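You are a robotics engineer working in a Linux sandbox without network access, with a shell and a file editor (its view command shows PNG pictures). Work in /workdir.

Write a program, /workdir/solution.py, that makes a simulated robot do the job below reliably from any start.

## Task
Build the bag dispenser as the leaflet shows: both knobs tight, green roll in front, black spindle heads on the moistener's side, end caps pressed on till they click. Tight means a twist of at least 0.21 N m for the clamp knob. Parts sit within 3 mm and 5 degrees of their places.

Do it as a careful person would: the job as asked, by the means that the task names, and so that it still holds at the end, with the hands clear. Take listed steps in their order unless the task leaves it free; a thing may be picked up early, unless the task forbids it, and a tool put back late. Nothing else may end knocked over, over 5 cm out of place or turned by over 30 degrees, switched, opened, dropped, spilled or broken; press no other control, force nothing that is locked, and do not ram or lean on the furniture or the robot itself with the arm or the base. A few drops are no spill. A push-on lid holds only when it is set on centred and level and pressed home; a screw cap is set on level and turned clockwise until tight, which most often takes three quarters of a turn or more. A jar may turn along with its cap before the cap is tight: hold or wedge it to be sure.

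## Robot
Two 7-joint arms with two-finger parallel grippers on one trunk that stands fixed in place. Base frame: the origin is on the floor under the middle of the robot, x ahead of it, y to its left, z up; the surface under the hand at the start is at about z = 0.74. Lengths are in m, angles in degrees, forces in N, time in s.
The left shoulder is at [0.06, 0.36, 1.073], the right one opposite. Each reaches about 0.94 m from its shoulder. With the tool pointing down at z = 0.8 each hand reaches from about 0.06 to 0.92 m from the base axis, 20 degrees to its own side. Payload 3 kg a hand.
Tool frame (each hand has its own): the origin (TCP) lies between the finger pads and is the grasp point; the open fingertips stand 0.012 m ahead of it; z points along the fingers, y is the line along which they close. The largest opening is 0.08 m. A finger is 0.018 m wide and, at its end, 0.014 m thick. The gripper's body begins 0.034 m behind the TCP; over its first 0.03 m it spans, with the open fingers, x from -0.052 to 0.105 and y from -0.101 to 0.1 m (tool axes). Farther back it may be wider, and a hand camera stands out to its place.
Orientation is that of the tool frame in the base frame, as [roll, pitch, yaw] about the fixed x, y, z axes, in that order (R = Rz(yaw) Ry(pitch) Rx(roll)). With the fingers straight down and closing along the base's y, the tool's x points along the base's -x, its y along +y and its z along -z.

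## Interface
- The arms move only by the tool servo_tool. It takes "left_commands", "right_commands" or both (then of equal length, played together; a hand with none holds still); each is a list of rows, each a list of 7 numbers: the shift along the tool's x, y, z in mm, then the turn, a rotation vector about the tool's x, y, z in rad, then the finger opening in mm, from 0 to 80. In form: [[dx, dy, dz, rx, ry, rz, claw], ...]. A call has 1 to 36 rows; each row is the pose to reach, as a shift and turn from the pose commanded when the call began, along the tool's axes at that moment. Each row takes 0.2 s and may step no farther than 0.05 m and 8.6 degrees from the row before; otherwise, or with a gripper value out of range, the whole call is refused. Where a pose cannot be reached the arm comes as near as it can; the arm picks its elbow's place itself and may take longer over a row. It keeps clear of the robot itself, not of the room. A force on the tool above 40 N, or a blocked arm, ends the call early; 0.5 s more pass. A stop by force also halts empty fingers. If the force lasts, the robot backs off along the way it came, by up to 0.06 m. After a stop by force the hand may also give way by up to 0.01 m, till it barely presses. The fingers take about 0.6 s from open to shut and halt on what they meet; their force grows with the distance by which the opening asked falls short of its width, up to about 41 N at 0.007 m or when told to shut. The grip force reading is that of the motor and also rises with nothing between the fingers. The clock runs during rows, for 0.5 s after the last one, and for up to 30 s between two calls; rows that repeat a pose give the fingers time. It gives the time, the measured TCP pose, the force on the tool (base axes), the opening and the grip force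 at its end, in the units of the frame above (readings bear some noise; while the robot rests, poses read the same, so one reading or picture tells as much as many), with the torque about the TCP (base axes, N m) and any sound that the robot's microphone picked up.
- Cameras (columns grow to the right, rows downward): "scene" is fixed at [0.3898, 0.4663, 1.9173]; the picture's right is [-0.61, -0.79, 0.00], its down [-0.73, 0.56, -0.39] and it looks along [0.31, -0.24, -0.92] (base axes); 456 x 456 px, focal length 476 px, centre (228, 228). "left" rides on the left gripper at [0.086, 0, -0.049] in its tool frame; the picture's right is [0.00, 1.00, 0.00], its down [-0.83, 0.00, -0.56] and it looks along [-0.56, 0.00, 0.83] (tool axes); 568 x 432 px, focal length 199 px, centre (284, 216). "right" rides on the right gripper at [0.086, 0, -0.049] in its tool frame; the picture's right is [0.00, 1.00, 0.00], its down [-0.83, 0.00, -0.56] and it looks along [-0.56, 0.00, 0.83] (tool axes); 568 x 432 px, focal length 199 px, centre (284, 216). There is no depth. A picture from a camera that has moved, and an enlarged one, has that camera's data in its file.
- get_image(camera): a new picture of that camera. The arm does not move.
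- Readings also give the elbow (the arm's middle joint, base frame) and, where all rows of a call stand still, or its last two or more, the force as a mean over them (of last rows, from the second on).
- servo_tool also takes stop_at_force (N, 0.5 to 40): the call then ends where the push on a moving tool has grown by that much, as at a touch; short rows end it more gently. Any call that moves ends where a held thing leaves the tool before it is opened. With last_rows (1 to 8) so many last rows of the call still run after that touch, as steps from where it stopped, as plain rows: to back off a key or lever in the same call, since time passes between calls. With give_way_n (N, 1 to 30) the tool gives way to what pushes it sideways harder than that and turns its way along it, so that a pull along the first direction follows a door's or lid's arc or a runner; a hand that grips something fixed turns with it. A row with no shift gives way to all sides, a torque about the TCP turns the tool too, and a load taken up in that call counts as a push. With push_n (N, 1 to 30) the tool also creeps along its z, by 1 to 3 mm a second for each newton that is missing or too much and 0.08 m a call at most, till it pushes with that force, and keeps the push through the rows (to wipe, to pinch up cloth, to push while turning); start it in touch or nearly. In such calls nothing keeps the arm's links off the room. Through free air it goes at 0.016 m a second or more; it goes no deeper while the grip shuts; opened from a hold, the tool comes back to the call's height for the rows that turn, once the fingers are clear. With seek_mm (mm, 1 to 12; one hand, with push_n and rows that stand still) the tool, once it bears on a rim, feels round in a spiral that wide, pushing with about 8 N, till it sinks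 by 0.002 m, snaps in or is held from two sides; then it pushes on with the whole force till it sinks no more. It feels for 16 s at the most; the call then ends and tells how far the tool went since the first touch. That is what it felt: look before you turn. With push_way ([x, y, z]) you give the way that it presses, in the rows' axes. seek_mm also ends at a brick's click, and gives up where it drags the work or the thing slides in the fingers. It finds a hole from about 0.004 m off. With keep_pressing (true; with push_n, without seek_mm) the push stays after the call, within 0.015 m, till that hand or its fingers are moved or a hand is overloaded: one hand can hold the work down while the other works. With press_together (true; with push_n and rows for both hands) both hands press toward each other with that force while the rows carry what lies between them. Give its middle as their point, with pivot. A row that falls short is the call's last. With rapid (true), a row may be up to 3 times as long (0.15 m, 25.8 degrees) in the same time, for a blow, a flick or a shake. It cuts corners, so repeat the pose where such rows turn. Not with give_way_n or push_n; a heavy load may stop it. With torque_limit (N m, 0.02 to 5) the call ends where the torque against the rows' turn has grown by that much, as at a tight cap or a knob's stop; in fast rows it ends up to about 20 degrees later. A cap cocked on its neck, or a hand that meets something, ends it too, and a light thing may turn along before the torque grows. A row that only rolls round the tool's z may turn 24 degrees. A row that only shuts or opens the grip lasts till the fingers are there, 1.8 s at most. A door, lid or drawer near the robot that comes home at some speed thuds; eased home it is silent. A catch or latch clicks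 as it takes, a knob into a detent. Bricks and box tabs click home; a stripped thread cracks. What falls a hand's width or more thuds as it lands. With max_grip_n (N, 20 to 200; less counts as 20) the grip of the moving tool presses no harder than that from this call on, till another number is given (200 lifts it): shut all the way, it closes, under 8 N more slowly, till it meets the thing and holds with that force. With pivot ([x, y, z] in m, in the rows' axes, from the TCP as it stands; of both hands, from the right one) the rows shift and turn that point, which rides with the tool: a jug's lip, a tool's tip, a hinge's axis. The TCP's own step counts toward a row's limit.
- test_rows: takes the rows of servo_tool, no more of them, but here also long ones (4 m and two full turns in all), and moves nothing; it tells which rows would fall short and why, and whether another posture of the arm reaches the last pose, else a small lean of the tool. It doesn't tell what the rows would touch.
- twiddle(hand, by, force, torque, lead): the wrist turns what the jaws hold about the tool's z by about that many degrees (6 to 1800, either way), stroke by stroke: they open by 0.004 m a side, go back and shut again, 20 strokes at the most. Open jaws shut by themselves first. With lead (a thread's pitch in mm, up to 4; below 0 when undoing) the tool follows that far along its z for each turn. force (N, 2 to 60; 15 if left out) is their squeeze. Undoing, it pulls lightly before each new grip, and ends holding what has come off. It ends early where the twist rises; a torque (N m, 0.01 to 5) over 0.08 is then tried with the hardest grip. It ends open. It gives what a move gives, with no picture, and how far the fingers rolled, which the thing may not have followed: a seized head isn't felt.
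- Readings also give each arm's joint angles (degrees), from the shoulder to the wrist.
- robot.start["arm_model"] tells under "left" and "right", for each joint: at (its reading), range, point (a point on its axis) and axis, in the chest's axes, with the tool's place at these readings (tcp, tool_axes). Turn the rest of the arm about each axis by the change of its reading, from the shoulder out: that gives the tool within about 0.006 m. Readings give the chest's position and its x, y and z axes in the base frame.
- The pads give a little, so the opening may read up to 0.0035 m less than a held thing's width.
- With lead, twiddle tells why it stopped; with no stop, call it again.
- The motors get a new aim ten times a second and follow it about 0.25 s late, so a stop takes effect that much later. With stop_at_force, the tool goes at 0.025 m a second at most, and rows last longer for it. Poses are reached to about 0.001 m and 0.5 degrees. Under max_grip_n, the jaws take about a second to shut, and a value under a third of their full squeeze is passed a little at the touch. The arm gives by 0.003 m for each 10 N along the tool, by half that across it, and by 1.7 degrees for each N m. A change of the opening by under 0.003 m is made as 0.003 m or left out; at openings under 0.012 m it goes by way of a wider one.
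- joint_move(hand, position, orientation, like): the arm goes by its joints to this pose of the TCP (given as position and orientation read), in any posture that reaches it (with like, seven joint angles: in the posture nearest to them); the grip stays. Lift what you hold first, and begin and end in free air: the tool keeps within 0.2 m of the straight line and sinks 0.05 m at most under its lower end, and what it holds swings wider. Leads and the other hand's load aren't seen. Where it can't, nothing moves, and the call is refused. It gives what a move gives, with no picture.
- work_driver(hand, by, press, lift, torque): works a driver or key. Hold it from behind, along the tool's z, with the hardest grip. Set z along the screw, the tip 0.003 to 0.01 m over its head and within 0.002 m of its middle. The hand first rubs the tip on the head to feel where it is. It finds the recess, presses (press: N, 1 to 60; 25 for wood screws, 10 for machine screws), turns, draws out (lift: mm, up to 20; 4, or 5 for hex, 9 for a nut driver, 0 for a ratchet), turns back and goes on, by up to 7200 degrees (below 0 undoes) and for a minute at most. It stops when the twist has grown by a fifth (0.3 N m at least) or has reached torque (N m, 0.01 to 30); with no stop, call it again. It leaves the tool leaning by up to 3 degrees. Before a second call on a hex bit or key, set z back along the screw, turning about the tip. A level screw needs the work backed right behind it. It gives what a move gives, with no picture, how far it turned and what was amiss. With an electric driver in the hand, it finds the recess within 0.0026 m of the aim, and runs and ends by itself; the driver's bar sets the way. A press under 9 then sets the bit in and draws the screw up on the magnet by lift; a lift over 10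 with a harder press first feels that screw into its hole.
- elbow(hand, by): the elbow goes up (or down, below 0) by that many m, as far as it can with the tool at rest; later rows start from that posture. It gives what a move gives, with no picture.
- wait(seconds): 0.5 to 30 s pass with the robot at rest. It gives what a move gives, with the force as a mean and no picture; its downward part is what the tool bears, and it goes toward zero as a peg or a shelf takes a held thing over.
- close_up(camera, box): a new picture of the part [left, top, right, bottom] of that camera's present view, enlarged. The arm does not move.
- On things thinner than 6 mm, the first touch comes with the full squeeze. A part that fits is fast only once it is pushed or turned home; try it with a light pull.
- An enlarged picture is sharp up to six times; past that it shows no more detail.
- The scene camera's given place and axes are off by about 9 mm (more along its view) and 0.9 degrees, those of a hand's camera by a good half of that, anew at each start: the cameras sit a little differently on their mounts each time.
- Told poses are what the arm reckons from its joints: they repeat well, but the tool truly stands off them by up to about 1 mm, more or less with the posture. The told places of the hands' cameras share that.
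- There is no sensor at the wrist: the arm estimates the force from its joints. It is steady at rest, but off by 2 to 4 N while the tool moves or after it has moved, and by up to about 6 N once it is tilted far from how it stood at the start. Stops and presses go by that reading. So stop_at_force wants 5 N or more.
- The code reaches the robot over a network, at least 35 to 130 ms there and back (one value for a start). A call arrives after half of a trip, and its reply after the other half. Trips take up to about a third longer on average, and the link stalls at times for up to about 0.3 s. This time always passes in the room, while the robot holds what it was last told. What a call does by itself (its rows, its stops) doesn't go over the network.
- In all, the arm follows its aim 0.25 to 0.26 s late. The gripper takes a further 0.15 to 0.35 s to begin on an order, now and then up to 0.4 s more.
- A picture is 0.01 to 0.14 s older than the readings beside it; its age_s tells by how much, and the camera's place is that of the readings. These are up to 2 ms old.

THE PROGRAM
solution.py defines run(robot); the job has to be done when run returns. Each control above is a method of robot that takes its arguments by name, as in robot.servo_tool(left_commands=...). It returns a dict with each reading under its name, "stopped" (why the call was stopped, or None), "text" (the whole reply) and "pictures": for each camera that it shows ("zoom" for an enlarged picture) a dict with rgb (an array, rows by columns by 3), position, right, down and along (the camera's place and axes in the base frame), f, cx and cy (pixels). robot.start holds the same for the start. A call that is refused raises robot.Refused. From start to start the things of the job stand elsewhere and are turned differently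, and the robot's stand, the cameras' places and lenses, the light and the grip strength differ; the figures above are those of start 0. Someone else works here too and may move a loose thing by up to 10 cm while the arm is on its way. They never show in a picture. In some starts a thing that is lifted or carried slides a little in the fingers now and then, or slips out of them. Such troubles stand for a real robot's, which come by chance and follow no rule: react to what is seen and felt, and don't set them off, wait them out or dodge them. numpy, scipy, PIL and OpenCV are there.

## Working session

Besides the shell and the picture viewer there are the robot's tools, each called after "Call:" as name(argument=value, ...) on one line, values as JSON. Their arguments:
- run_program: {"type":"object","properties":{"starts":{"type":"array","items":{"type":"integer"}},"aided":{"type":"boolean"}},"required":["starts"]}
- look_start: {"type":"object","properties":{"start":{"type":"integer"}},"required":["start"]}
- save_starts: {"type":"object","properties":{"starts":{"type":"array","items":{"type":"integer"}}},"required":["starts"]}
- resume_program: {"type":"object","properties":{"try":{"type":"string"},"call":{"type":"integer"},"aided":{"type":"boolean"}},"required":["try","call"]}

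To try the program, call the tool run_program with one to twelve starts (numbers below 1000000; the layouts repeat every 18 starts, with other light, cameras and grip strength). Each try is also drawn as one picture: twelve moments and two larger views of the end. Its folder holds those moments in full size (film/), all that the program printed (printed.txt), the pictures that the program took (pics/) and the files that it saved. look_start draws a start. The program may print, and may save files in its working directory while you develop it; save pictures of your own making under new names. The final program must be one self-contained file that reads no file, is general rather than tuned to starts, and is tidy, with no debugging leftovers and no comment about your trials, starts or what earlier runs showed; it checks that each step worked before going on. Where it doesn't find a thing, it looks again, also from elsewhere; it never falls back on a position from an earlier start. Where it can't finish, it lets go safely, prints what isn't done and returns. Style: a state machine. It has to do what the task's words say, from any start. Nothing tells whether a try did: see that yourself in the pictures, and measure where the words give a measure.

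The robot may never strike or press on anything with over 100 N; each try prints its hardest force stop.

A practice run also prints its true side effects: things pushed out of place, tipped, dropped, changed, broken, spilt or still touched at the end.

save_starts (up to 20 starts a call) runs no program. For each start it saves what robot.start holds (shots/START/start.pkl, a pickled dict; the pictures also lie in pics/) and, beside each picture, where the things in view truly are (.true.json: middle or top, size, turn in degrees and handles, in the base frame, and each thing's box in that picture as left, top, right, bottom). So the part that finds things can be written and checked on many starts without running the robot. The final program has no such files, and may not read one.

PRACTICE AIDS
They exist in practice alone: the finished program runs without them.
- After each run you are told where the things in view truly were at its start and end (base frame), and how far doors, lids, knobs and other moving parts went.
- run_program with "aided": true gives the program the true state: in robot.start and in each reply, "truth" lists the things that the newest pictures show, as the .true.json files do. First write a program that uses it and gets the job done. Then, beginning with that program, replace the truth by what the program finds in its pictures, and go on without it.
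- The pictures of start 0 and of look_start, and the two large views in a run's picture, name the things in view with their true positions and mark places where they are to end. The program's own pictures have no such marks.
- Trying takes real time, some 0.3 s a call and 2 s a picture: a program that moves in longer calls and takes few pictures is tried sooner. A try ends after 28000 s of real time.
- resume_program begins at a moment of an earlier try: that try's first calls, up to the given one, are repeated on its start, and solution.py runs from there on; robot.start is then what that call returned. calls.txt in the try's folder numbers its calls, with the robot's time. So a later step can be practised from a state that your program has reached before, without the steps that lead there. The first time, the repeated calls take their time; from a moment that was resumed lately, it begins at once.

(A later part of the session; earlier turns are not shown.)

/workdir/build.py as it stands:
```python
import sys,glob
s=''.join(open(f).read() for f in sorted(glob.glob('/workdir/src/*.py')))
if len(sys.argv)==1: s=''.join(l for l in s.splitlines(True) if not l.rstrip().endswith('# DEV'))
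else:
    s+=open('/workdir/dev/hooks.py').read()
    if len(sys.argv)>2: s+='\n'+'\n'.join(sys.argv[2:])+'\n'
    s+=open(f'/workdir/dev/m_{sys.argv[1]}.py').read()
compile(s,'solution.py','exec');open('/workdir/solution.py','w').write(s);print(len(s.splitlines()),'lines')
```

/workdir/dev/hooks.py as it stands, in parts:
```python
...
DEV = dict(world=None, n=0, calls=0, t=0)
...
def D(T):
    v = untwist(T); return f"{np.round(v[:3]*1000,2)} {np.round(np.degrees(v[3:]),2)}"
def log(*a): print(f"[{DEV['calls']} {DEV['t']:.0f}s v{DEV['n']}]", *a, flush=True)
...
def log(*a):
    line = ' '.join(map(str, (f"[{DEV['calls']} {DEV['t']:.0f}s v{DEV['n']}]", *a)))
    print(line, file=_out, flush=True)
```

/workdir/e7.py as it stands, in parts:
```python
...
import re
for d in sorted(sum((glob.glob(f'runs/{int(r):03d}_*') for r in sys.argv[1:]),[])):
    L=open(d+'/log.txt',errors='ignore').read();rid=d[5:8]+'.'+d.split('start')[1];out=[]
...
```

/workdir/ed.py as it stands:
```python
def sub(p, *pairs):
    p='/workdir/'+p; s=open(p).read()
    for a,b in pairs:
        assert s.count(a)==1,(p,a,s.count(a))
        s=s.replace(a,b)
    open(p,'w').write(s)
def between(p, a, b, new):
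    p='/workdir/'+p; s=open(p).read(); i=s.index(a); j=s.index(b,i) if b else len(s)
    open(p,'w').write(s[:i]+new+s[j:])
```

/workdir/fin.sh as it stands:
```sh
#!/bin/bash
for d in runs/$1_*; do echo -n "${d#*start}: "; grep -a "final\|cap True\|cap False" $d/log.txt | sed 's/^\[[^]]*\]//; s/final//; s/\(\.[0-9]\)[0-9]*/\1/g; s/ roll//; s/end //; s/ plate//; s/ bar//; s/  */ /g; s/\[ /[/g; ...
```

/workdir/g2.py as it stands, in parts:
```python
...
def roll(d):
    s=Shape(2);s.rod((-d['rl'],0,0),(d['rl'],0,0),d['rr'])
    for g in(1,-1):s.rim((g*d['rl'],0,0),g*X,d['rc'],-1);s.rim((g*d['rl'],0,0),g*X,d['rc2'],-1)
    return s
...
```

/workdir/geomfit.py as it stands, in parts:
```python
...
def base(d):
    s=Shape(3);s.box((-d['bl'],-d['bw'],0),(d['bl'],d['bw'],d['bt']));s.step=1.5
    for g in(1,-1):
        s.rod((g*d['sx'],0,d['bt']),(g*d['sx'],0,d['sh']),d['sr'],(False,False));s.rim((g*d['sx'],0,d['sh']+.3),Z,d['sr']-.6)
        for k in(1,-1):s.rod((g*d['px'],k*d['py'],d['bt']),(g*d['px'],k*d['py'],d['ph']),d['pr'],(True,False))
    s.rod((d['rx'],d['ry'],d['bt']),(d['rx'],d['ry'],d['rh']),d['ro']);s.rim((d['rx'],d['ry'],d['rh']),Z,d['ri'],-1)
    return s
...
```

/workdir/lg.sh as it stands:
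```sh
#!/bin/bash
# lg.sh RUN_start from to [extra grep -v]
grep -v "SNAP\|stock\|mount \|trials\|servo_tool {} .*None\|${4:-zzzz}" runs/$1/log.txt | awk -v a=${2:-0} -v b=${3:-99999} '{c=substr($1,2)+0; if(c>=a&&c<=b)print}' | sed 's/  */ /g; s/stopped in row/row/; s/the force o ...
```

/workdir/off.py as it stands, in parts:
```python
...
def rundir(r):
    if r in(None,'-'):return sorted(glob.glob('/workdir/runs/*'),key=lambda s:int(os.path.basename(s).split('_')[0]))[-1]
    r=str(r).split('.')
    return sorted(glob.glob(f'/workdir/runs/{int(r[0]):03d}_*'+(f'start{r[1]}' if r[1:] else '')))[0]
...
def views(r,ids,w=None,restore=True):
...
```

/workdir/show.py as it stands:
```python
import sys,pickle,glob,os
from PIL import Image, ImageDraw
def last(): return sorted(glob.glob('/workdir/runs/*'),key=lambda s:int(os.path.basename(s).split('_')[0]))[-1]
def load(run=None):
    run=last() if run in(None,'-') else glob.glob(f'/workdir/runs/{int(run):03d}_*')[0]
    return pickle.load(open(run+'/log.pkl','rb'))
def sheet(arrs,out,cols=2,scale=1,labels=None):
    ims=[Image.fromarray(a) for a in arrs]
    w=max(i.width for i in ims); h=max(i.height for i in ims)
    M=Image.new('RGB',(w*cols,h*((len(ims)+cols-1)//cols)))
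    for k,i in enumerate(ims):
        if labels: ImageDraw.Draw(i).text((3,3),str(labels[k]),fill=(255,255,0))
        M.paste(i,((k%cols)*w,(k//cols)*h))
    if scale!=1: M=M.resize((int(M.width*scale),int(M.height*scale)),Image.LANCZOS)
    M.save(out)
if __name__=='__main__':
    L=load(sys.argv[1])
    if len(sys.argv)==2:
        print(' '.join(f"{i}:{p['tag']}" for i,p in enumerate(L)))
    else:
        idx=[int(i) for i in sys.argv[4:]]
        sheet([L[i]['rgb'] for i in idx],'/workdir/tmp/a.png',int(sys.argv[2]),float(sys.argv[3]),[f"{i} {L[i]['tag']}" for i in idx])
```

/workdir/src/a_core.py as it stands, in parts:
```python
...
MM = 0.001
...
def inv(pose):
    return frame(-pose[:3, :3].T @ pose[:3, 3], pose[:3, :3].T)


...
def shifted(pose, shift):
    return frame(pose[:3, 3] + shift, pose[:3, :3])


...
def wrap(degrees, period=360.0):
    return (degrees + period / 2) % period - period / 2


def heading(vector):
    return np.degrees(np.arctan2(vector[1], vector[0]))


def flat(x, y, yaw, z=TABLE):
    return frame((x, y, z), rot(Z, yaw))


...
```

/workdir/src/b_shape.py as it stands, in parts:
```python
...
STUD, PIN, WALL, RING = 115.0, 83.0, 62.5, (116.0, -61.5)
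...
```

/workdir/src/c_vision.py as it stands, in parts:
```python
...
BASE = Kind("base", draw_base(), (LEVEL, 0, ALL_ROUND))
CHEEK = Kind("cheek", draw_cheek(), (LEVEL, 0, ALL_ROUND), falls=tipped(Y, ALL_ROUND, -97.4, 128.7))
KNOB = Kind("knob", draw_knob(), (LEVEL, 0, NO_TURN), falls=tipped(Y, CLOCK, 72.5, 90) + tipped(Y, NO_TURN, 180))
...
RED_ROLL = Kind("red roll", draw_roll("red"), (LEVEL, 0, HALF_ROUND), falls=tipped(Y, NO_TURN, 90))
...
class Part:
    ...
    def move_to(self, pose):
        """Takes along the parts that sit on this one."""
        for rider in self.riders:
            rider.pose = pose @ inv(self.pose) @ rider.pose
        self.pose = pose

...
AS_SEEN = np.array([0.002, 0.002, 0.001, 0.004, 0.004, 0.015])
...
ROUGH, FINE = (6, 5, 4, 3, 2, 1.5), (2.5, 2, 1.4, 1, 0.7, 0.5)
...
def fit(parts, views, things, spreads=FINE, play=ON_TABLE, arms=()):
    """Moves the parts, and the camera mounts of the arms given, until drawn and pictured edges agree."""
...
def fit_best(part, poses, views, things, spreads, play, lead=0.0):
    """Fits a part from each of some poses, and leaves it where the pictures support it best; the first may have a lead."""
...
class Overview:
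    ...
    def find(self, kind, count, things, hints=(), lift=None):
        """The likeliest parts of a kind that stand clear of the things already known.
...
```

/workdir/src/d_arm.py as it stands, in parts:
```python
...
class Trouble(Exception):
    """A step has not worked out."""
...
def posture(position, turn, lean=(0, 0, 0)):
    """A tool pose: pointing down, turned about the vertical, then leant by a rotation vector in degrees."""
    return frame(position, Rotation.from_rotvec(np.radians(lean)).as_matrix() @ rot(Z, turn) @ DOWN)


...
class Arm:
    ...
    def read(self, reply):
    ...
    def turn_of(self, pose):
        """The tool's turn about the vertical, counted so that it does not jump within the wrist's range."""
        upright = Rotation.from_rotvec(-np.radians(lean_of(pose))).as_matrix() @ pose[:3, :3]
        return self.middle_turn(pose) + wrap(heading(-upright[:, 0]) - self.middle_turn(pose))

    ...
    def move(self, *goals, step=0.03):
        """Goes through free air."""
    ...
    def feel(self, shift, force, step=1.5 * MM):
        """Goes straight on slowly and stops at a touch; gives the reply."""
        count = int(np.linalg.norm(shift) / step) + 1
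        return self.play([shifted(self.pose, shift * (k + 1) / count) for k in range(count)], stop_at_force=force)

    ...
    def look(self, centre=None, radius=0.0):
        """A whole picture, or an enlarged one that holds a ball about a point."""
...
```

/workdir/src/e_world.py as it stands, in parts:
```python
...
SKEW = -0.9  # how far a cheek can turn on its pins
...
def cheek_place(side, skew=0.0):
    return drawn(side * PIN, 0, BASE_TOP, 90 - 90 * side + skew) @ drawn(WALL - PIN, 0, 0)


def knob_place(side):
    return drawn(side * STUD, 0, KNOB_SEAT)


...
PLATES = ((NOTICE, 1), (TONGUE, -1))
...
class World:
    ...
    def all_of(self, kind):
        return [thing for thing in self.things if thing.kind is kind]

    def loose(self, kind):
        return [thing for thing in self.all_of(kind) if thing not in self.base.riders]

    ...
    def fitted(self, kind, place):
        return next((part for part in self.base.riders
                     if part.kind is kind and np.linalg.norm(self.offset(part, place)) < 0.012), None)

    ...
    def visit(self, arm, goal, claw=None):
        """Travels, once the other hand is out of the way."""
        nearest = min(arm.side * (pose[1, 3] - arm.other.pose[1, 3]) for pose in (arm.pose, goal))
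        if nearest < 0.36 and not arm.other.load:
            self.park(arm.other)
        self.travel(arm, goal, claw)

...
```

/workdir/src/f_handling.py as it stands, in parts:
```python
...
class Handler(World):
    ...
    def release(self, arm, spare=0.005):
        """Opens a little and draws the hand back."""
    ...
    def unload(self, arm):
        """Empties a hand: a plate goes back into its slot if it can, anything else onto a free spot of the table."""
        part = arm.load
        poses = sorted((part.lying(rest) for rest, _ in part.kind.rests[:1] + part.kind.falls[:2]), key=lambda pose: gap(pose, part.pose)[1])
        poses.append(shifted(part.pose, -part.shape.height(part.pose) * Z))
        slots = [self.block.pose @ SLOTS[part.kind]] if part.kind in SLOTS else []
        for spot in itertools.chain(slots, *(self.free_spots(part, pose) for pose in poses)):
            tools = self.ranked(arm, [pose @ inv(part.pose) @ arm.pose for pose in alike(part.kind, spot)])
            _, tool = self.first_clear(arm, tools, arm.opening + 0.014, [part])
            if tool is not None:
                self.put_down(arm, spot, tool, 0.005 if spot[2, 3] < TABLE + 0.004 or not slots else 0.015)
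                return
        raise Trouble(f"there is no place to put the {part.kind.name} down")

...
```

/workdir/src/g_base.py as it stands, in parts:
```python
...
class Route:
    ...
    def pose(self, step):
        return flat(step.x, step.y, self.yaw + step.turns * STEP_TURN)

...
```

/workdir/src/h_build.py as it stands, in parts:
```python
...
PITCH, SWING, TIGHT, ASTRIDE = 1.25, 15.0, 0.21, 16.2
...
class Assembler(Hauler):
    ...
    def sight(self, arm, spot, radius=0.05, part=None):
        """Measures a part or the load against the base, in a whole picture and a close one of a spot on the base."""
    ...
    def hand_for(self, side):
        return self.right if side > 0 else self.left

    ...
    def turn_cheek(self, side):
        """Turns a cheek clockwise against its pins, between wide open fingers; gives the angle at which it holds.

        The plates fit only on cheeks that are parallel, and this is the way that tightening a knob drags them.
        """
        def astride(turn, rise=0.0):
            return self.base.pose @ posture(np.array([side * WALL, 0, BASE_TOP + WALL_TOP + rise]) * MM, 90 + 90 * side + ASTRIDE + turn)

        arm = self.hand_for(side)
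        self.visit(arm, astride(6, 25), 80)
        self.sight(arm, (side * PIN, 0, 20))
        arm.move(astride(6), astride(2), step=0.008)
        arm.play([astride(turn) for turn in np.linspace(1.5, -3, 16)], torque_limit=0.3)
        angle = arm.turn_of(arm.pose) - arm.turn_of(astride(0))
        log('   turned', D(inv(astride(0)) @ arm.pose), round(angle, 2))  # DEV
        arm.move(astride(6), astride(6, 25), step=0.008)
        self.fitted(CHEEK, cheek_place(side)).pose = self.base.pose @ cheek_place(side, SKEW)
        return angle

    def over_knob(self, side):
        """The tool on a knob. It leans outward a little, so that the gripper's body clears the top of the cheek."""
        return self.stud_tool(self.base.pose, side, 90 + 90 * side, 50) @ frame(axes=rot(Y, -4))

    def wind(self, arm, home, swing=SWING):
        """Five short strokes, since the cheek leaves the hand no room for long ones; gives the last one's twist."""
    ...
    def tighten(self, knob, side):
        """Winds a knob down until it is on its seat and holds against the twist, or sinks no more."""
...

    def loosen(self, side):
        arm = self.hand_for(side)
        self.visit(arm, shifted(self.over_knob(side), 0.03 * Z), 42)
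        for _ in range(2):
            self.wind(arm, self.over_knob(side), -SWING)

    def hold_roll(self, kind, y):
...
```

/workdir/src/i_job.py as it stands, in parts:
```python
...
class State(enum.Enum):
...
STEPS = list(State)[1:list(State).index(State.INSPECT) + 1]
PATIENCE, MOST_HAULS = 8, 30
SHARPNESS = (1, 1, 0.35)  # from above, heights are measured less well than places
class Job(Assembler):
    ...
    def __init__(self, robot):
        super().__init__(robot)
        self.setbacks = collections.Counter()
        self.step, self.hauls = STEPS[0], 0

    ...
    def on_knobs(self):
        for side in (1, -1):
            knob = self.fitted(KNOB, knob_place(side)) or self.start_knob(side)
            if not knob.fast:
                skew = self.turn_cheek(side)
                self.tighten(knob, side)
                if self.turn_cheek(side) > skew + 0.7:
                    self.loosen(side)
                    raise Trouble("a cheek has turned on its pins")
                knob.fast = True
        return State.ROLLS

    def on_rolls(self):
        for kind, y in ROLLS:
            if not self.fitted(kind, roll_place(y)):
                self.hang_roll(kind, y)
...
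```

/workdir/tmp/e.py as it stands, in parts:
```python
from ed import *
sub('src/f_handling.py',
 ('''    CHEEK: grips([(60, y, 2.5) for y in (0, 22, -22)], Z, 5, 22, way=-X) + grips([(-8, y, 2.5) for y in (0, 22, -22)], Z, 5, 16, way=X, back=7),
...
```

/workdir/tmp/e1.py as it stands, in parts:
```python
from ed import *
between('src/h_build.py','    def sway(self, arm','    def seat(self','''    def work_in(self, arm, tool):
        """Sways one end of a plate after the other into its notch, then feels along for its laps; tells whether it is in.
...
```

```bash
cd /workdir && cat > sk3.py <<'EOF'
# cheek skews through a run, multi-start: sk3.py RUN.START from to
from off import *
import re
r=sys.argv[1];L=open(rundir(r)+'/log.txt',errors='ignore').read()
ids=sorted({int(m) for m in re.findall(r'v(\d+)\]\s+sight',L)});ids=[i for i in ids if int(sys.argv[2])<=i<=int(sys.argv[3])][::int(sys.argv[4])]
for i in ids:
    w,vs=views(r,[i-2,i-1]);b=w.all_of(BASE)[0];out=[]
    b.move_to(flat(*b.pose[:2,3],heading(b.pose[:3,0])))
    cs=[c for c in w.all_of(CHEEK) if np.linalg.norm((inv(b.pose)@c.pose)[:2,3])<.08]
    play=np.array([0.002,0.002,0.001,0.004,0.004,0.03])
    fit([b]+cs,vs,w.things,ROUGH[2:]+FINE[2:],play)
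    for c in sorted(cs,key=lambda c:-(inv(b.pose)@c.pose)[0,3]):
        side=int(np.sign((inv(b.pose)@c.pose)[0,3]));res=[]
        for s in (-0.9,0.9):
            c.pose=b.pose@cheek_place(side,s);fit([c],vs,w.things,FINE,play)
            res.append(f"{wrap(heading((inv(b.pose)@c.pose)[:3,0]),180):.1f}({c.support:.2f})")
        out.append(('R ' if side>0 else 'L ')+' '.join(res))
    print(i,vs[0].arm.name[0],f'base {heading(b.pose[:3,0]):.2f}',' | '.join(out),flush=True)
EOF
(python3 sk3.py 74.170 116 222 2 > tmp/s1.txt & python3 sk3.py 74.173 92 234 3 > tmp/s2.txt; wait); cat tmp/s1.txt; echo; cat tmp/s2.txt; grep -a -B1 "   turned" runs/074_start170/log.txt | sed 's/  */ /g' | cut -c1-170 | grep servo
```

```text
116 l base -90.56 R -0.8(0.00) 0.8(0.00) | L -0.4(0.72) -0.3(0.76)
120 l base -91.07 R -0.9(0.50) 0.9(0.48) | L 1.1(0.68) 1.1(0.68)
124 l base -89.76 R -0.9(0.00) 0.9(0.00) | L -0.1(0.61) -0.0(0.61)
128 l base -89.58 R -0.9(0.00) 0.9(0.00) | L -0.2(0.61) -0.1(0.62)
132 l base -89.44 R -0.9(0.00) 0.9(0.00) | L -0.3(0.61) -0.2(0.61)
136 l base -89.58 R -0.9(0.00) 0.9(0.00) | L -0.3(0.62) -0.2(0.62)
142 l base -89.89 R -0.7(0.60) -0.3(0.58) | L 0.3(0.86) 0.3(0.86)
148 r base -89.42 R -0.1(0.60) 1.3(0.60) | L -1.0(0.38) 0.6(0.24)
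152 r base -89.84 R -1.1(0.81) -0.1(0.73) | L -1.0(0.14) 0.7(0.16)
159 l base -90.02 R -1.1(0.51) 0.1(0.44) | L 0.5(0.84) 0.5(0.85)
165 r base -89.46 R -0.9(0.70) 0.3(0.64) | L -0.4(0.65) 1.4(0.63)
174 l base -89.76 R -0.9(0.00) 0.9(0.00) | L 0.2(0.66) 0.4(0.61)
178 l base -89.55 R -1.1(0.39) 0.9(0.45) | L 0.0(0.77) 0.0(0.77)
182 l base -89.56 R -1.3(0.43) 0.5(0.39) | L -0.1(0.81) -0.1(0.81)
192 l base -89.85 R -0.9(0.00) 0.9(0.00) | L 0.2(0.55) 0.3(0.51)
196 l base -89.73 R -0.9(0.00) 0.9(0.00) | L 0.2(0.60) 0.3(0.61)
200 l base -89.37 R -1.0(0.45) 0.9(0.21) | L -0.3(0.72) -0.2(0.72)
204 l base -89.90 R -1.1(0.62) -1.0(0.62) | L 0.2(0.26) 0.2(0.26)
208 l base -90.05 R -1.2(0.66) -1.1(0.66) | L 0.4(0.57) 0.4(0.57)
216 l base -89.91 R -1.0(0.57) -0.8(0.57) | L 0.5(0.53) 0.5(0.53)
220 l base -89.99 R -1.0(0.54) -0.8(0.52) | L 0.4(0.56) 0.4(0.55)

92 l base -93.98 R -0.9(0.73) 0.9(0.71) | L -0.6(0.72) -0.6(0.76)
98 l base -94.08 R -0.9(0.00) 0.9(0.00) | L 1.4(0.65) 1.5(0.65)
104 l base -92.54 R -0.9(0.00) 0.9(0.00) | L 0.5(0.64) 0.5(0.65)
110 l base -92.36 R -0.9(0.00) 0.9(0.00) | L 0.5(0.67) 0.5(0.66)
116 l base -92.51 R -1.4(0.55) -0.9(0.55) | L 0.9(0.78) 0.9(0.78)
126 r base -92.39 R -0.7(0.60) 0.9(0.50) | L -1.0(0.22) 1.0(0.26)
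132 r base -93.04 R -1.2(0.75) -0.2(0.65) | L -0.6(0.00) 1.0(0.00)
138 r base -93.68 R -0.7(0.76) -0.1(0.76) | L -1.0(0.60) 0.7(0.60)
158 l base -92.47 R -0.2(0.61) 0.5(0.61) | L 0.9(0.88) 0.9(0.86)
169 l base -92.79 R -1.4(0.37) 0.7(0.33) | L 1.2(0.81) 1.2(0.81)
177 r base -91.24 R 0.1(0.59) 1.7(0.54) | L -0.6(0.67) 1.1(0.67)
191 l base -92.44 R -0.9(0.00) 0.9(0.00) | L 0.7(0.69) 0.8(0.68)
197 l base -91.66 R -1.4(0.13) 0.9(0.13) | L 0.0(0.79) 0.1(0.79)
206 r base -91.71 R -2.1(0.70) 0.0(0.45) | L -0.7(0.37) 1.0(0.43)
212 l base -92.40 R -0.9(0.00) 0.9(0.00) | L 0.6(0.56) 0.8(0.62)
218 l base -92.37 R -1.0(0.45) 0.8(0.45) | L 0.7(0.73) 0.7(0.73)
224 l base -90.71 R -2.8(0.32) -2.6(0.33) | L -1.0(0.53) -1.0(0.53)
234 l base -92.60 R -0.7(0.60) -0.4(0.60) | L 0.9(0.52) 0.9(0.52)
[240 438s v66] right servo_tool {'torque_limit': 0.3} [648.8 -23.6 832.7] [179.7 -0.3 -74.5] F [-1. 0.2 -0.3] M [-0.04 -0.26 0.11] w 79.9 0.4 | stopped in row 12 (right h
[325 748s v88] right servo_tool {'torque_limit': 0.3} [646.2 -22.3 832.7] [-179.9 -0.2 -73.6] F [-1.2 0.8 -0.2] M [-0.05 -0.21 0.09] w 79.6 0.1 | stopped in row 7 (right 
[359 855s v98] right servo_tool {'torque_limit': 0.3} [645.9 -22.5 833.2] [-179.8 -0.2 -75.5] F [-1.1 1.3 -0.3] M [-0.01 -0.34 -0.08] w 80.0 0.1 | stopped in row 15 (righ
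[384 918s v108] right servo_tool {'torque_limit': 0.3} [644.4 -22.6 832.9] [-179.8 -0.2 -75.9] F [-0.3 0.3 0. ] M [-0.07 -0.16 0.01] w 80.0 0.0 | stopped in row 13 (right
[420 979s v118] left servo_tool {'torque_limit': 0.3} [647.6 101.4 833.9] [-180. -0.4 104.2] F [ 1. 1. -1.1] M [-0.09 0.23 0.12] w 79.5 0.2 | stopped in row 14 (left hand
[500 1278s v138] left servo_tool {'torque_limit': 0.3} [646.1 97.3 832.9] [-179.8 -0.1 106.6] F [ 2.4 -0.7 -0.5] M [0.33 0.06 0.29] w 79.7 0.0 | stopped in row 12 (left h
```

```bash
cd /workdir && W=230 ./lg.sh 074_start173 1058 1102 | cut -c1-210 | head -30; echo; W=230 ./lg.sh 074_start170 1118 1200 | cut -c1-210 | head -24
```

```text
[1058 2153s v294] measure left tongue bar held 0.69 [0.09 0.89 0.86] [0.34 0.26 0.19]
[1061 2161s v296] sight base 0.47 [0.44 1.34 -0.18] [0.03 -0.06 1.28] tongue bar 0.77 [-0.97 -0.38 0.48] [-0.18 0.13 -0.26]
[1067 2167s v298] sight base 0.43 [-0.43 0.65 -0.4 ] [0.1 -0.02 0.45] tongue bar 0.74 [-0.7 0.09 0.26] [0.05 0.3 -0.01]
[1073 2172s v300] sight base 0.53 [-0.32 0.36 -0.04] [0.02 -0.02 0.24] tongue bar 0.73 [1.29 -0.2 -0.24] [-0.01 0.02 -0.13]
[1078 2185s v300] left servo_tool {'stop_at_force': 14} [608.9 95.4 856.4] [179.7 -1.7 88.8] F [1.9 2.1 6.2] M [-0.55 -0.03 0. ] w 4.5 31.5 | None {}
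[1079 2192s v300] left servo_tool {'stop_at_force': 14} [609.4 96.9 851.7] [179.6 1. 89.7] F [1.8 1.5 6.9] M [-0.46 0.08 -0.01] w 4.5 31.2 | None {}
[1081 2195s v300] left servo_tool {'stop_at_force': 16} [608.8 97.6 851.6] [-179.7 0.7 89.5] F [1.1 1.1 3.1] M [0.09 0.03 -0.18] w 4.5 31.1 | row 7 (left hand): touch
[1081 2195s v300] short [0.47 0.14 20.51]
[1084 2196s v302] sight base 0.60 [0.21 0.24 -0.1 ] [0.01 -0.02 0.02] tongue bar 0.47 [-1.24 0.28 0.34] [0.13 -1.47 0.11]
[1090 2201s v304] sight base 0.55 [-0.03 -0.01 -0.08] [-0.07 -0.04 -0.05] tongue bar 0.47 [-0.66 -0.39 -0.47] [-0.71 0.81 0.15]
[1095 2214s v304] left servo_tool {'stop_at_force': 14} [608.5 95. 854.5] [179.9 -2.3 88.5] F [0.6 3.8 6.1] M [-0.51 0.16 0.08] w 4.5 30.6 | None {}
[1096 2222s v304] left servo_tool {'stop_at_force': 14} [609.1 95.1 852.6] [179.9 -0.3 89.7] F [-1.4 2.1 7.3] M [0.16 0.18 0.02] w 4.5 31.0 | None {}
[1097 2223s v304] missed [-0.67 0.25 -5.11] [-0.18 -0.2 -0.03] chest axes: [[1.0, 0.0, 0.0005], [0.0, 1.0, 0.0], [-0.0005, 0.0, 1.0]]
[1098 2224s v304] TROUBLE PLATES something is in the left hand's way
[1098 2224s v304] STATE RECOVER
[1100 2234s v304] left servo_tool {} [789.9 501.1 829.8] [178.2 2.2 68.8] F [1.3 2. 0.3] M [-0.1 -0.06 -0.07] w 5.1 30.9 | row 4 (left hand): the force on the tool passed its limit at 40 N (the readings are fro
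[1100 2234s v304] missed [8.95 5.32 -20.49] [-1.42 -2.14 -0.11] row 4 (left hand): the force on the tool passed its limit at 40 N (the readings are from after the stop); the commanded pose is now the measured o
[1100 2234s v304] TROUBLE RECOVER the left hand did not get there: row 4 (left hand): the force on the tool passed its limit at 40 N (the readings are from after the stop); the commanded pose is now the measure
[1100 2234s v304] STATE RECOVER
[1101 2235s v304] missed [8.85 2.58 -21.61] [-0.92 -1.73 -0.29] stops so far: 1, the hardest at 40 N
[1102 2236s v304] TROUBLE RECOVER something is in the left hand's way
[1102 2236s v304] STATE RECOVER

[1121 2376s v310] sight base 0.55 [-0.28 0.11 0.13] [0.01 0.09 -0.04] notice plate 0.84 [0.19 0.11 0.4 ] [0.07 -0.22 0.03]
[1126 2389s v310] left servo_tool {'stop_at_force': 14} [717.1 31.1 891.3] [180. -3.8 89.8] F [2.6 0.2 -1.8] M [-0.01 -0.1 0.27] w 5.0 36.1 | None {}
[1127 2396s v310] left servo_tool {'stop_at_force': 14} [717.5 34. 887.3] [180. -0.9 90.5] F [0.9 1.3 -2.2] M [0.12 -0.16 -0.2 ] w 5.0 35.8 | None {}
[1129 2401s v310] left servo_tool {'stop_at_force': 16} [717.5 34.1 877.5] [-180. -0.3 91. ] F [1.7 0.6 -0.7] M [0.2 0.16 -0.32] w 5.1 35.9 | row 14 (left hand): touch
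[1129 2401s v310] short [0.39 -0.31 7.14]
[1131 2405s v310] left servo_tool {'stop_at_force': 16} [718. 30.9 879. ] [179.8 -0.3 90.8] F [0.8 -0.5 -3.1] M [0.16 0.21 -0.12] w 5.1 35.8 | row 12 (left hand): touch
[1131 2405s v310] short [3.59 0.17 8.64]
[1133 2409s v310] left servo_tool {'stop_at_force': 16} [718. 38. 877.6] [-179.8 -0.2 90.8] F [0.7 1.4 -3.7] M [0.02 0.1 -0.36] w 5.1 36.2 | row 12 (left hand): touch
[1133 2409s v310] short [-3.51 0.22 7.23]
[1134 2411s v310] TROUBLE PLATES the notice plate does not go into its place
[1134 2411s v310] STATE RECOVER
[1136 2415s v311] measure left notice plate held 0.87 [1.77 -0.03 -0.76] [-0.05 -1.1 0.01]
[1141 2421s v311] left servo_tool {'stop_at_force': 7} [776.8 27.1 806.4] [179.9 -1.3 90.7] F [1.4 -0.7 0.1] M [0.36 0.21 0.12] w 5.0 36.3 | None {}
[1144 2424s v312] measure left notice plate 0.1 [0. 0. 0.] [0. 0. 0.]
[1145 2424s v313] measure left notice plate 0.17 [0. 0. 0.] [0. 0. 0.]
[1146 2430s v313] STATE SURVEY
[1169 2498s v324] examine notice plate 0.7 [805.6 22.6 742.2] [82.7 0.2 -90. ]
[1169 2498s v324] STATE BASE
[1169 2498s v324] STATE CHEEKS
[1169 2498s v324] STATE KNOBS
[1169 2498s v324] STATE ROLLS
[1169 2498s v324] STATE CAPS
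[1169 2498s v324] STATE PLATES
[1169 2498s v324] drag notice plate [768.5 22.6 771. ] [180. 0. -0.] [-0. 0.35 -0. ]
```

```bash
cd /workdir && cat > sk4.py <<'EOF'
# difference of the cheeks' headings in the centre_roll views (left hand, from above)
from off import *
import re
for d in sorted(sum((glob.glob(f'runs/{int(r):03d}_*') for r in sys.argv[1:]),[])):
    L=open(d+'/log.txt',errors='ignore').read();rid=d[5:8]+'.'+d.split('start')[1];out=[]
    part=L[L.rfind('cap True'):];part=part[:part.find('STATE PLATES')]
    ids=[int(m) for m in re.findall(r'v(\d+)\]\s+sight',part)]
    for n in ids[:1]+ids[-1:]:
        w,vs=views(rid,[n-2]);b=w.all_of(BASE)[0];cs=sorted(w.all_of(CHEEK),key=lambda c:-(inv(b.pose)@c.pose)[0,3])
        b.riders=cs;fit([b],vs,w.things,ROUGH[2:]+FINE[2:],AS_SEEN);b.riders=[]
        hs=[]
        for c,side in zip(cs,(1,-1)):
            fit_best(c,[b.pose@cheek_place(side,s) for s in (SKEW,-SKEW)],vs,w.things,FINE,AS_SEEN)
            hs.append(wrap(heading((inv(b.pose)@c.pose)[:3,0]),180))
        out.append(f"{hs[1]-hs[0]:5.2f}")
    print(rid,*out,end=' | ',flush=True)
EOF
(python3 sk4.py 65 66 67 > tmp/s1.txt 2>&1 & python3 sk4.py 68 69 70 72 74 > tmp/s2.txt 2>&1; wait); cat tmp/s1.txt tmp/s2.txt | sed 's/\[0 0s v0\] *trials cheek \[[^]]*\]//g' | tr -d '\n' | fold -w 200
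```

```text
065.142 -0.03 -0.18 | 065.143 -0.19  0.04 | 065.144 -0.18  0.06 | 065.145 -0.23 -0.43 | 065.146 -0.02 -0.32 | 065.147 -0.07 -0.21 | 066.148 -0.06  0.09 | 066.149 -0.10  0.03 | 066.150  0.18 -0.09 | 06
6.151 -0.06 -0.22 | 066.152  0.33  0.63 | 066.153  1.73  0.08 | 067.150 -0.08 -0.01 | 067.153 -0.11  0.02 | 067.154 -0.51 -0.01 | 067.155 -0.22 -0.26 | 067.156 -0.12  0.06 | 067.157 -0.05  0.09 | 068.
158 -0.23  0.04 | 068.159  0.41  0.67 | 068.160 -0.06 -0.07 | 068.161 -0.03  0.08 | 068.162 -0.17  0.05 | 068.163  0.15 -0.02 | 069.164 -0.19  0.02 | 069.165 -0.14  0.05 | 069.166 -0.02  0.19 | 069.16
7 -0.31 -0.03 | 069.168 -0.56 -0.30 | 069.169 -0.15 -0.01 | 070.170  1.09  1.31 | 070.171 -0.17 -0.29 | 070.172 -0.36 -0.17 | 072.170 -0.41  0.26 | 074.170  1.06  1.24 | 074.173  0.35  0.84 | 
```

```bash
cd /workdir && PYTHONPATH=.:$PYTHONPATH python3 - <<'EOF'
from ed import *
sub('src/i_job.py',
("""                skew = self.turn_cheek(side)
                self.tighten(knob, side)
                if self.turn_cheek(side) > skew + 0.7:
                    self.loosen(side)
                    raise Trouble("a cheek has turned on its pins")
                knob.fast = True
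        return State.ROLLS
""","""                self.turn_cheek(side)
                self.tighten(knob, side)
                knob.fast = True
        if self.resets < MOST_RESETS and self.loose(RED_ROLL):
            splay = self.splay()
            if abs(splay) > MOST_SPLAY:
                self.resets += 1
                self.loosen(-1 if splay > 0 else 1)
                return State.KNOBS
        return State.ROLLS
"""),
("PATIENCE, MOST_HAULS = 8, 30","PATIENCE, MOST_HAULS, MOST_RESETS = 8, 30, 3\nMOST_SPLAY = 0.6"),
("        self.step, self.hauls = STEPS[0], 0","        self.step, self.hauls, self.resets = STEPS[0], 0, 0"))
sub('src/h_build.py',
("""between wide open fingers; gives the angle at which it holds.
""","""between wide open fingers.
"""),
("""        angle = arm.turn_of(arm.pose) - arm.turn_of(astride(0))
        log('   turned', D(inv(astride(0)) @ arm.pose), round(angle, 2))  # DEV
""","""        log('   turned', D(inv(astride(0)) @ arm.pose))  # DEV
"""),
("""        return angle
""",""),
("""    def loosen(self, side):
        arm = self.hand_for(side)
        self.visit(arm, shifted(self.over_knob(side), 0.03 * Z), 42)
        for _ in range(2):
            self.wind(arm, self.over_knob(side), -SWING)
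""","""    def splay(self):
        \"\"\"The angle by which the left cheek is turned against the right one, seen from over the middle of the base.\"\"\"
        self.visit(self.left, self.base.pose @ posture(np.array([86, 0, 215]) * MM, 0), 80)
        views, headings = [self.left.look(self.base.middle + 0.05 * Z, 0.115)], []
        fit([self.base], views, self.things, ROUGH[2:] + FINE[2:], AS_SEEN)
        for side in (1, -1):
            cheek, poses = self.fitted(CHEEK, cheek_place(side)), [self.base.pose @ cheek_place(side, skew) for skew in (SKEW, 0, -SKEW)]
            fit_best(cheek, poses, views, self.things, FINE + FINE[3:], AS_SEEN)
            headings.append(heading(cheek.pose[:3, 0]))
            log('   skew', round(wrap(headings[-1] - heading(self.base.pose[:3, 0]), 180), 2), round(cheek.support, 2))  # DEV
            cheek.pose = poses[0]
        log('   splay', round(wrap(headings[1] - headings[0], 180), 2))  # DEV
        return wrap(headings[1] - headings[0], 180)

    def loosen(self, side):
        arm, knob = self.hand_for(side), self.fitted(KNOB, knob_place(side))
        self.visit(arm, shifted(self.over_knob(side), 0.03 * Z), 42)
        self.sight(arm, (side * STUD, 0, 30))
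        knob.fast = False
        for _ in range(2):
            self.wind(arm, self.over_knob(side), -SWING)
        arm.move(self.over_knob(side), shifted(self.over_knob(side), 0.06 * Z), step=0.015)
"""))
sub('src/f_handling.py',
("""        \"\"\"Empties a hand: a plate goes back into its slot if it can, anything else onto a free spot of the table.\"\"\"
        part = arm.load
""","""        \"\"\"Empties a hand: a plate goes back into its slot if it can, anything else onto a free spot of the table.

        A part that is caught in the dispenser is let go where it is.
        \"\"\"
        part = arm.load
        if arm.feel(0.03 * Z, 15, 3 * MM)["stopped"]:
            part.doubted = True
            return self.release(arm)
"""))
EOF
grep -n "def wrap" -A4 src/a_core.py; grep -a "STATE ROLLS" runs/074_start170/log.txt | head -1;  grep -a "STATE ROLLS" runs/074_start173/log.txt | head -1; sed -n '501,503p' runs/074_start170/calls.txt; sed -n '388,391p' runs/074_start173/calls.txt
```

```text
68:def wrap(degrees, period=360.0):
69-    return (degrees + period / 2) % period - period / 2
70-
71-
72-def heading(vector):
[501 1281s v138] STATE ROLLS
[389 1077s v116] STATE ROLLS
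501 1280.7 s servo_tool
502 1283.6 s servo_tool
503 1283.7 s close_up
388 1074.8 s servo_tool
389 1077.0 s servo_tool
390 1080.3 s servo_tool
391 1080.4 s close_up
```

```bash
cd /workdir && sed -i 's/posture(np.array(\[86, 0, 215\]) \* MM, 0), 80)/posture(np.array([30, 0, 215]) * MM, 0), 80)/' src/h_build.py && python3 build.py res "SNAP='074_start173/s/389.pkl'" "FROM='KNOBS'"
```

```text
2572 lines
```

Call:
resume_program(try="074_start173", call=389)

```text
start 173: the program ran to its end; ended at 1903 s after 458 calls; force stops 0; side effects: none; picture: runs/075_start173/film.png
truly, at the start (base frame, m): dispenser base middle [0.725, 0.092, 0.754], turned -107.0 degrees; dispenser cheek middle [0.88, -0.218, 0.782], turned -90.0 degrees; dispenser cheek middle [0.964, 0.211, 0.782], turned 27.0 degrees; green produce roll middle [0.611, 0.369, 0.765], turned 176.0 degrees; roll spindle middle [0.666, -0.367, 0.766], turned -176.0 degrees; red produce roll middle [0.717, 0.375, 0.765], turned 167.0 degrees; roll spindle middle [0.726, -0.365, 0.766], turned -176.0 degrees; tongue bar middle [0.84, 0.475, 0.771], turned -111.0 degrees; notice plate middle [0.893, 0.454, 0.785], turned -111.0 degrees; finger moistener middle [0.831, -0.311, 0.756], turned -123.0 degrees; clamp knob middle [0.591, -0.135, 0.755], turned -79.0 degrees; clamp knob middle [0.692, -0.223, 0.755], turned 75.0 degrees; end cap middle [0.649, 0.459, 0.751], turned 179.0 degrees; end cap middle [0.638, 0.502, 0.751], turned -158.0 degrees; spindle rest middle [0.695, -0.354, 0.754], turned -88.0 degrees; plate block middle [0.866, 0.465, 0.75], turned -111.0 degrees
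truly, at the end (base frame, m): dispenser base middle [0.677, 0.097, 0.754], turned -92.0 degrees; dispenser cheek middle [0.674, 0.006, 0.79], turned -93.0 degrees; dispenser cheek middle [0.681, 0.188, 0.79], turned 87.0 degrees; green produce roll middle [0.641, 0.098, 0.792], turned -2.0 degrees; roll spindle middle [0.641, 0.097, 0.795], turned 179.0 degrees; red produce roll middle [0.713, 0.096, 0.792], turned -2.0 degrees; roll spindle middle [0.713, 0.093, 0.795], turned 178.0 degrees; tongue bar middle [0.606, 0.1, 0.828], turned -92.0 degrees; notice plate middle [0.749, 0.093, 0.842], turned -92.0 degrees; finger moistener middle [0.611, -0.017, 0.764], turned -111.0 degrees; clamp knob middle [0.673, -0.018, 0.768], turned -95.0 degrees; clamp knob middle [0.681, 0.212, 0.768], turned 28.0 degrees; end cap middle [0.716, 0.171, 0.795], turned -1.0 degrees; end cap middle [0.644, 0.176, 0.795], turned -2.0 degrees; bread bag roll middle [0.674, -0.687, 0.762], turned 0.0 degrees; spindle rest middle [0.695, -0.354, 0.754], turned -88.0 degrees
While trying to hang the rolls on their spindles: the red roll has slipped in the fingers.
The dispenser is built.
```

```bash
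cd /workdir; W=190 ./lg.sh 075_start173 0 99999 | grep -a "skew\|splay\|turned\|wound\|TROUBLE\|TIGHT\|short\|final notice\|final tongue\|SLIP" | cut -c1-150; python3 off.py 75.173 1 1.3 0
```

```text
[391 1080s v1] skew -2.8 0.44
[391 1080s v1] skew -0.87 0.88
[391 1080s v1] splay 1.92
[406 1126s v5] turned [0.31 0.36 -0.87] [-0.01 0.02 2.98]
[415 1146s v9] wound [0.35 0.35] [0.04]
[420 1162s v11] wound [0.35 0.35 -0.43] [0.04 0.19]
[425 1178s v13] wound [0.35 0.35 -0.43 -0.54] [0.04 0.19 0.27]
[430 1194s v15] wound [0.35 0.35 -0.43 -0.54 -0.57] [0.04 0.19 0.27 0.33]
[433 1201s v16] skew -1.01 0.87
[433 1201s v16] skew -0.82 0.91
[433 1201s v16] splay 0.19
[442 1216s v18] SLIP red roll row 5 (left hand): the held thing left the tool; the commanded pose is now the measured one 0.0198 [716.3 374.6 852.2] [
[442 1216s v18] TROUBLE ROLLS the red roll has slipped in the fingers
[470 1303s v30] skew -1.0 0.86
[470 1303s v30] skew -0.82 0.92
[470 1303s v30] splay 0.18
[771 1764s v108] short [0.66 -0.29 -1.27]
[802 1822s v116] short [-0.13 0.32 1.63]
[835 1876s v126] short [0.36 0.06 4.78]
[846 1903s v130] final notice plate 0.76 [0.28 0.19 -0.37]
[846 1903s v130] final tongue bar 0.7 [0.37 1.35 0.52]
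```

View /workdir/tmp/a.png

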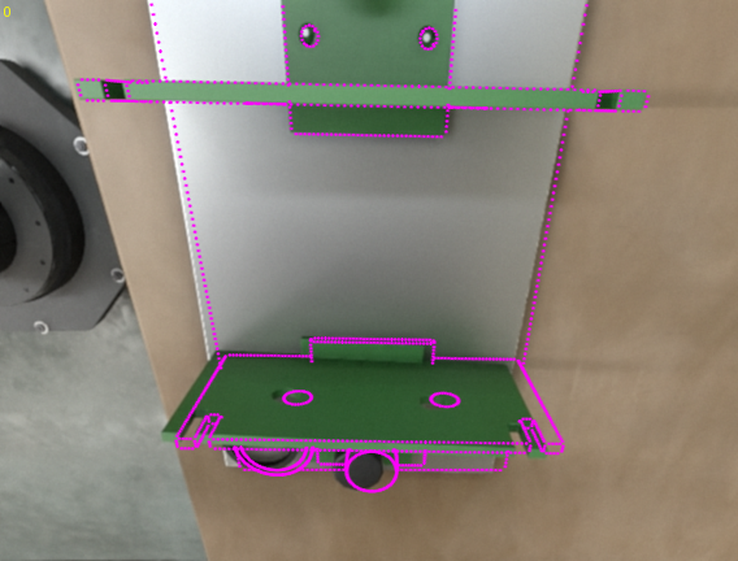

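```bash
cd /workdir && sed -i 's/np.linspace(1.5, -3, 16)\], torque_limit=0.3)/np.linspace(1.5, -4.5, 21)], torque_limit=0.3)/' src/h_build.py && grep -n "linspace(1.5" src/h_build.py && python3 build.py full
```

```text
150:        arm.play([astride(turn) for turn in np.linspace(1.5, -4.5, 21)], torque_limit=0.3)
2561 lines
```

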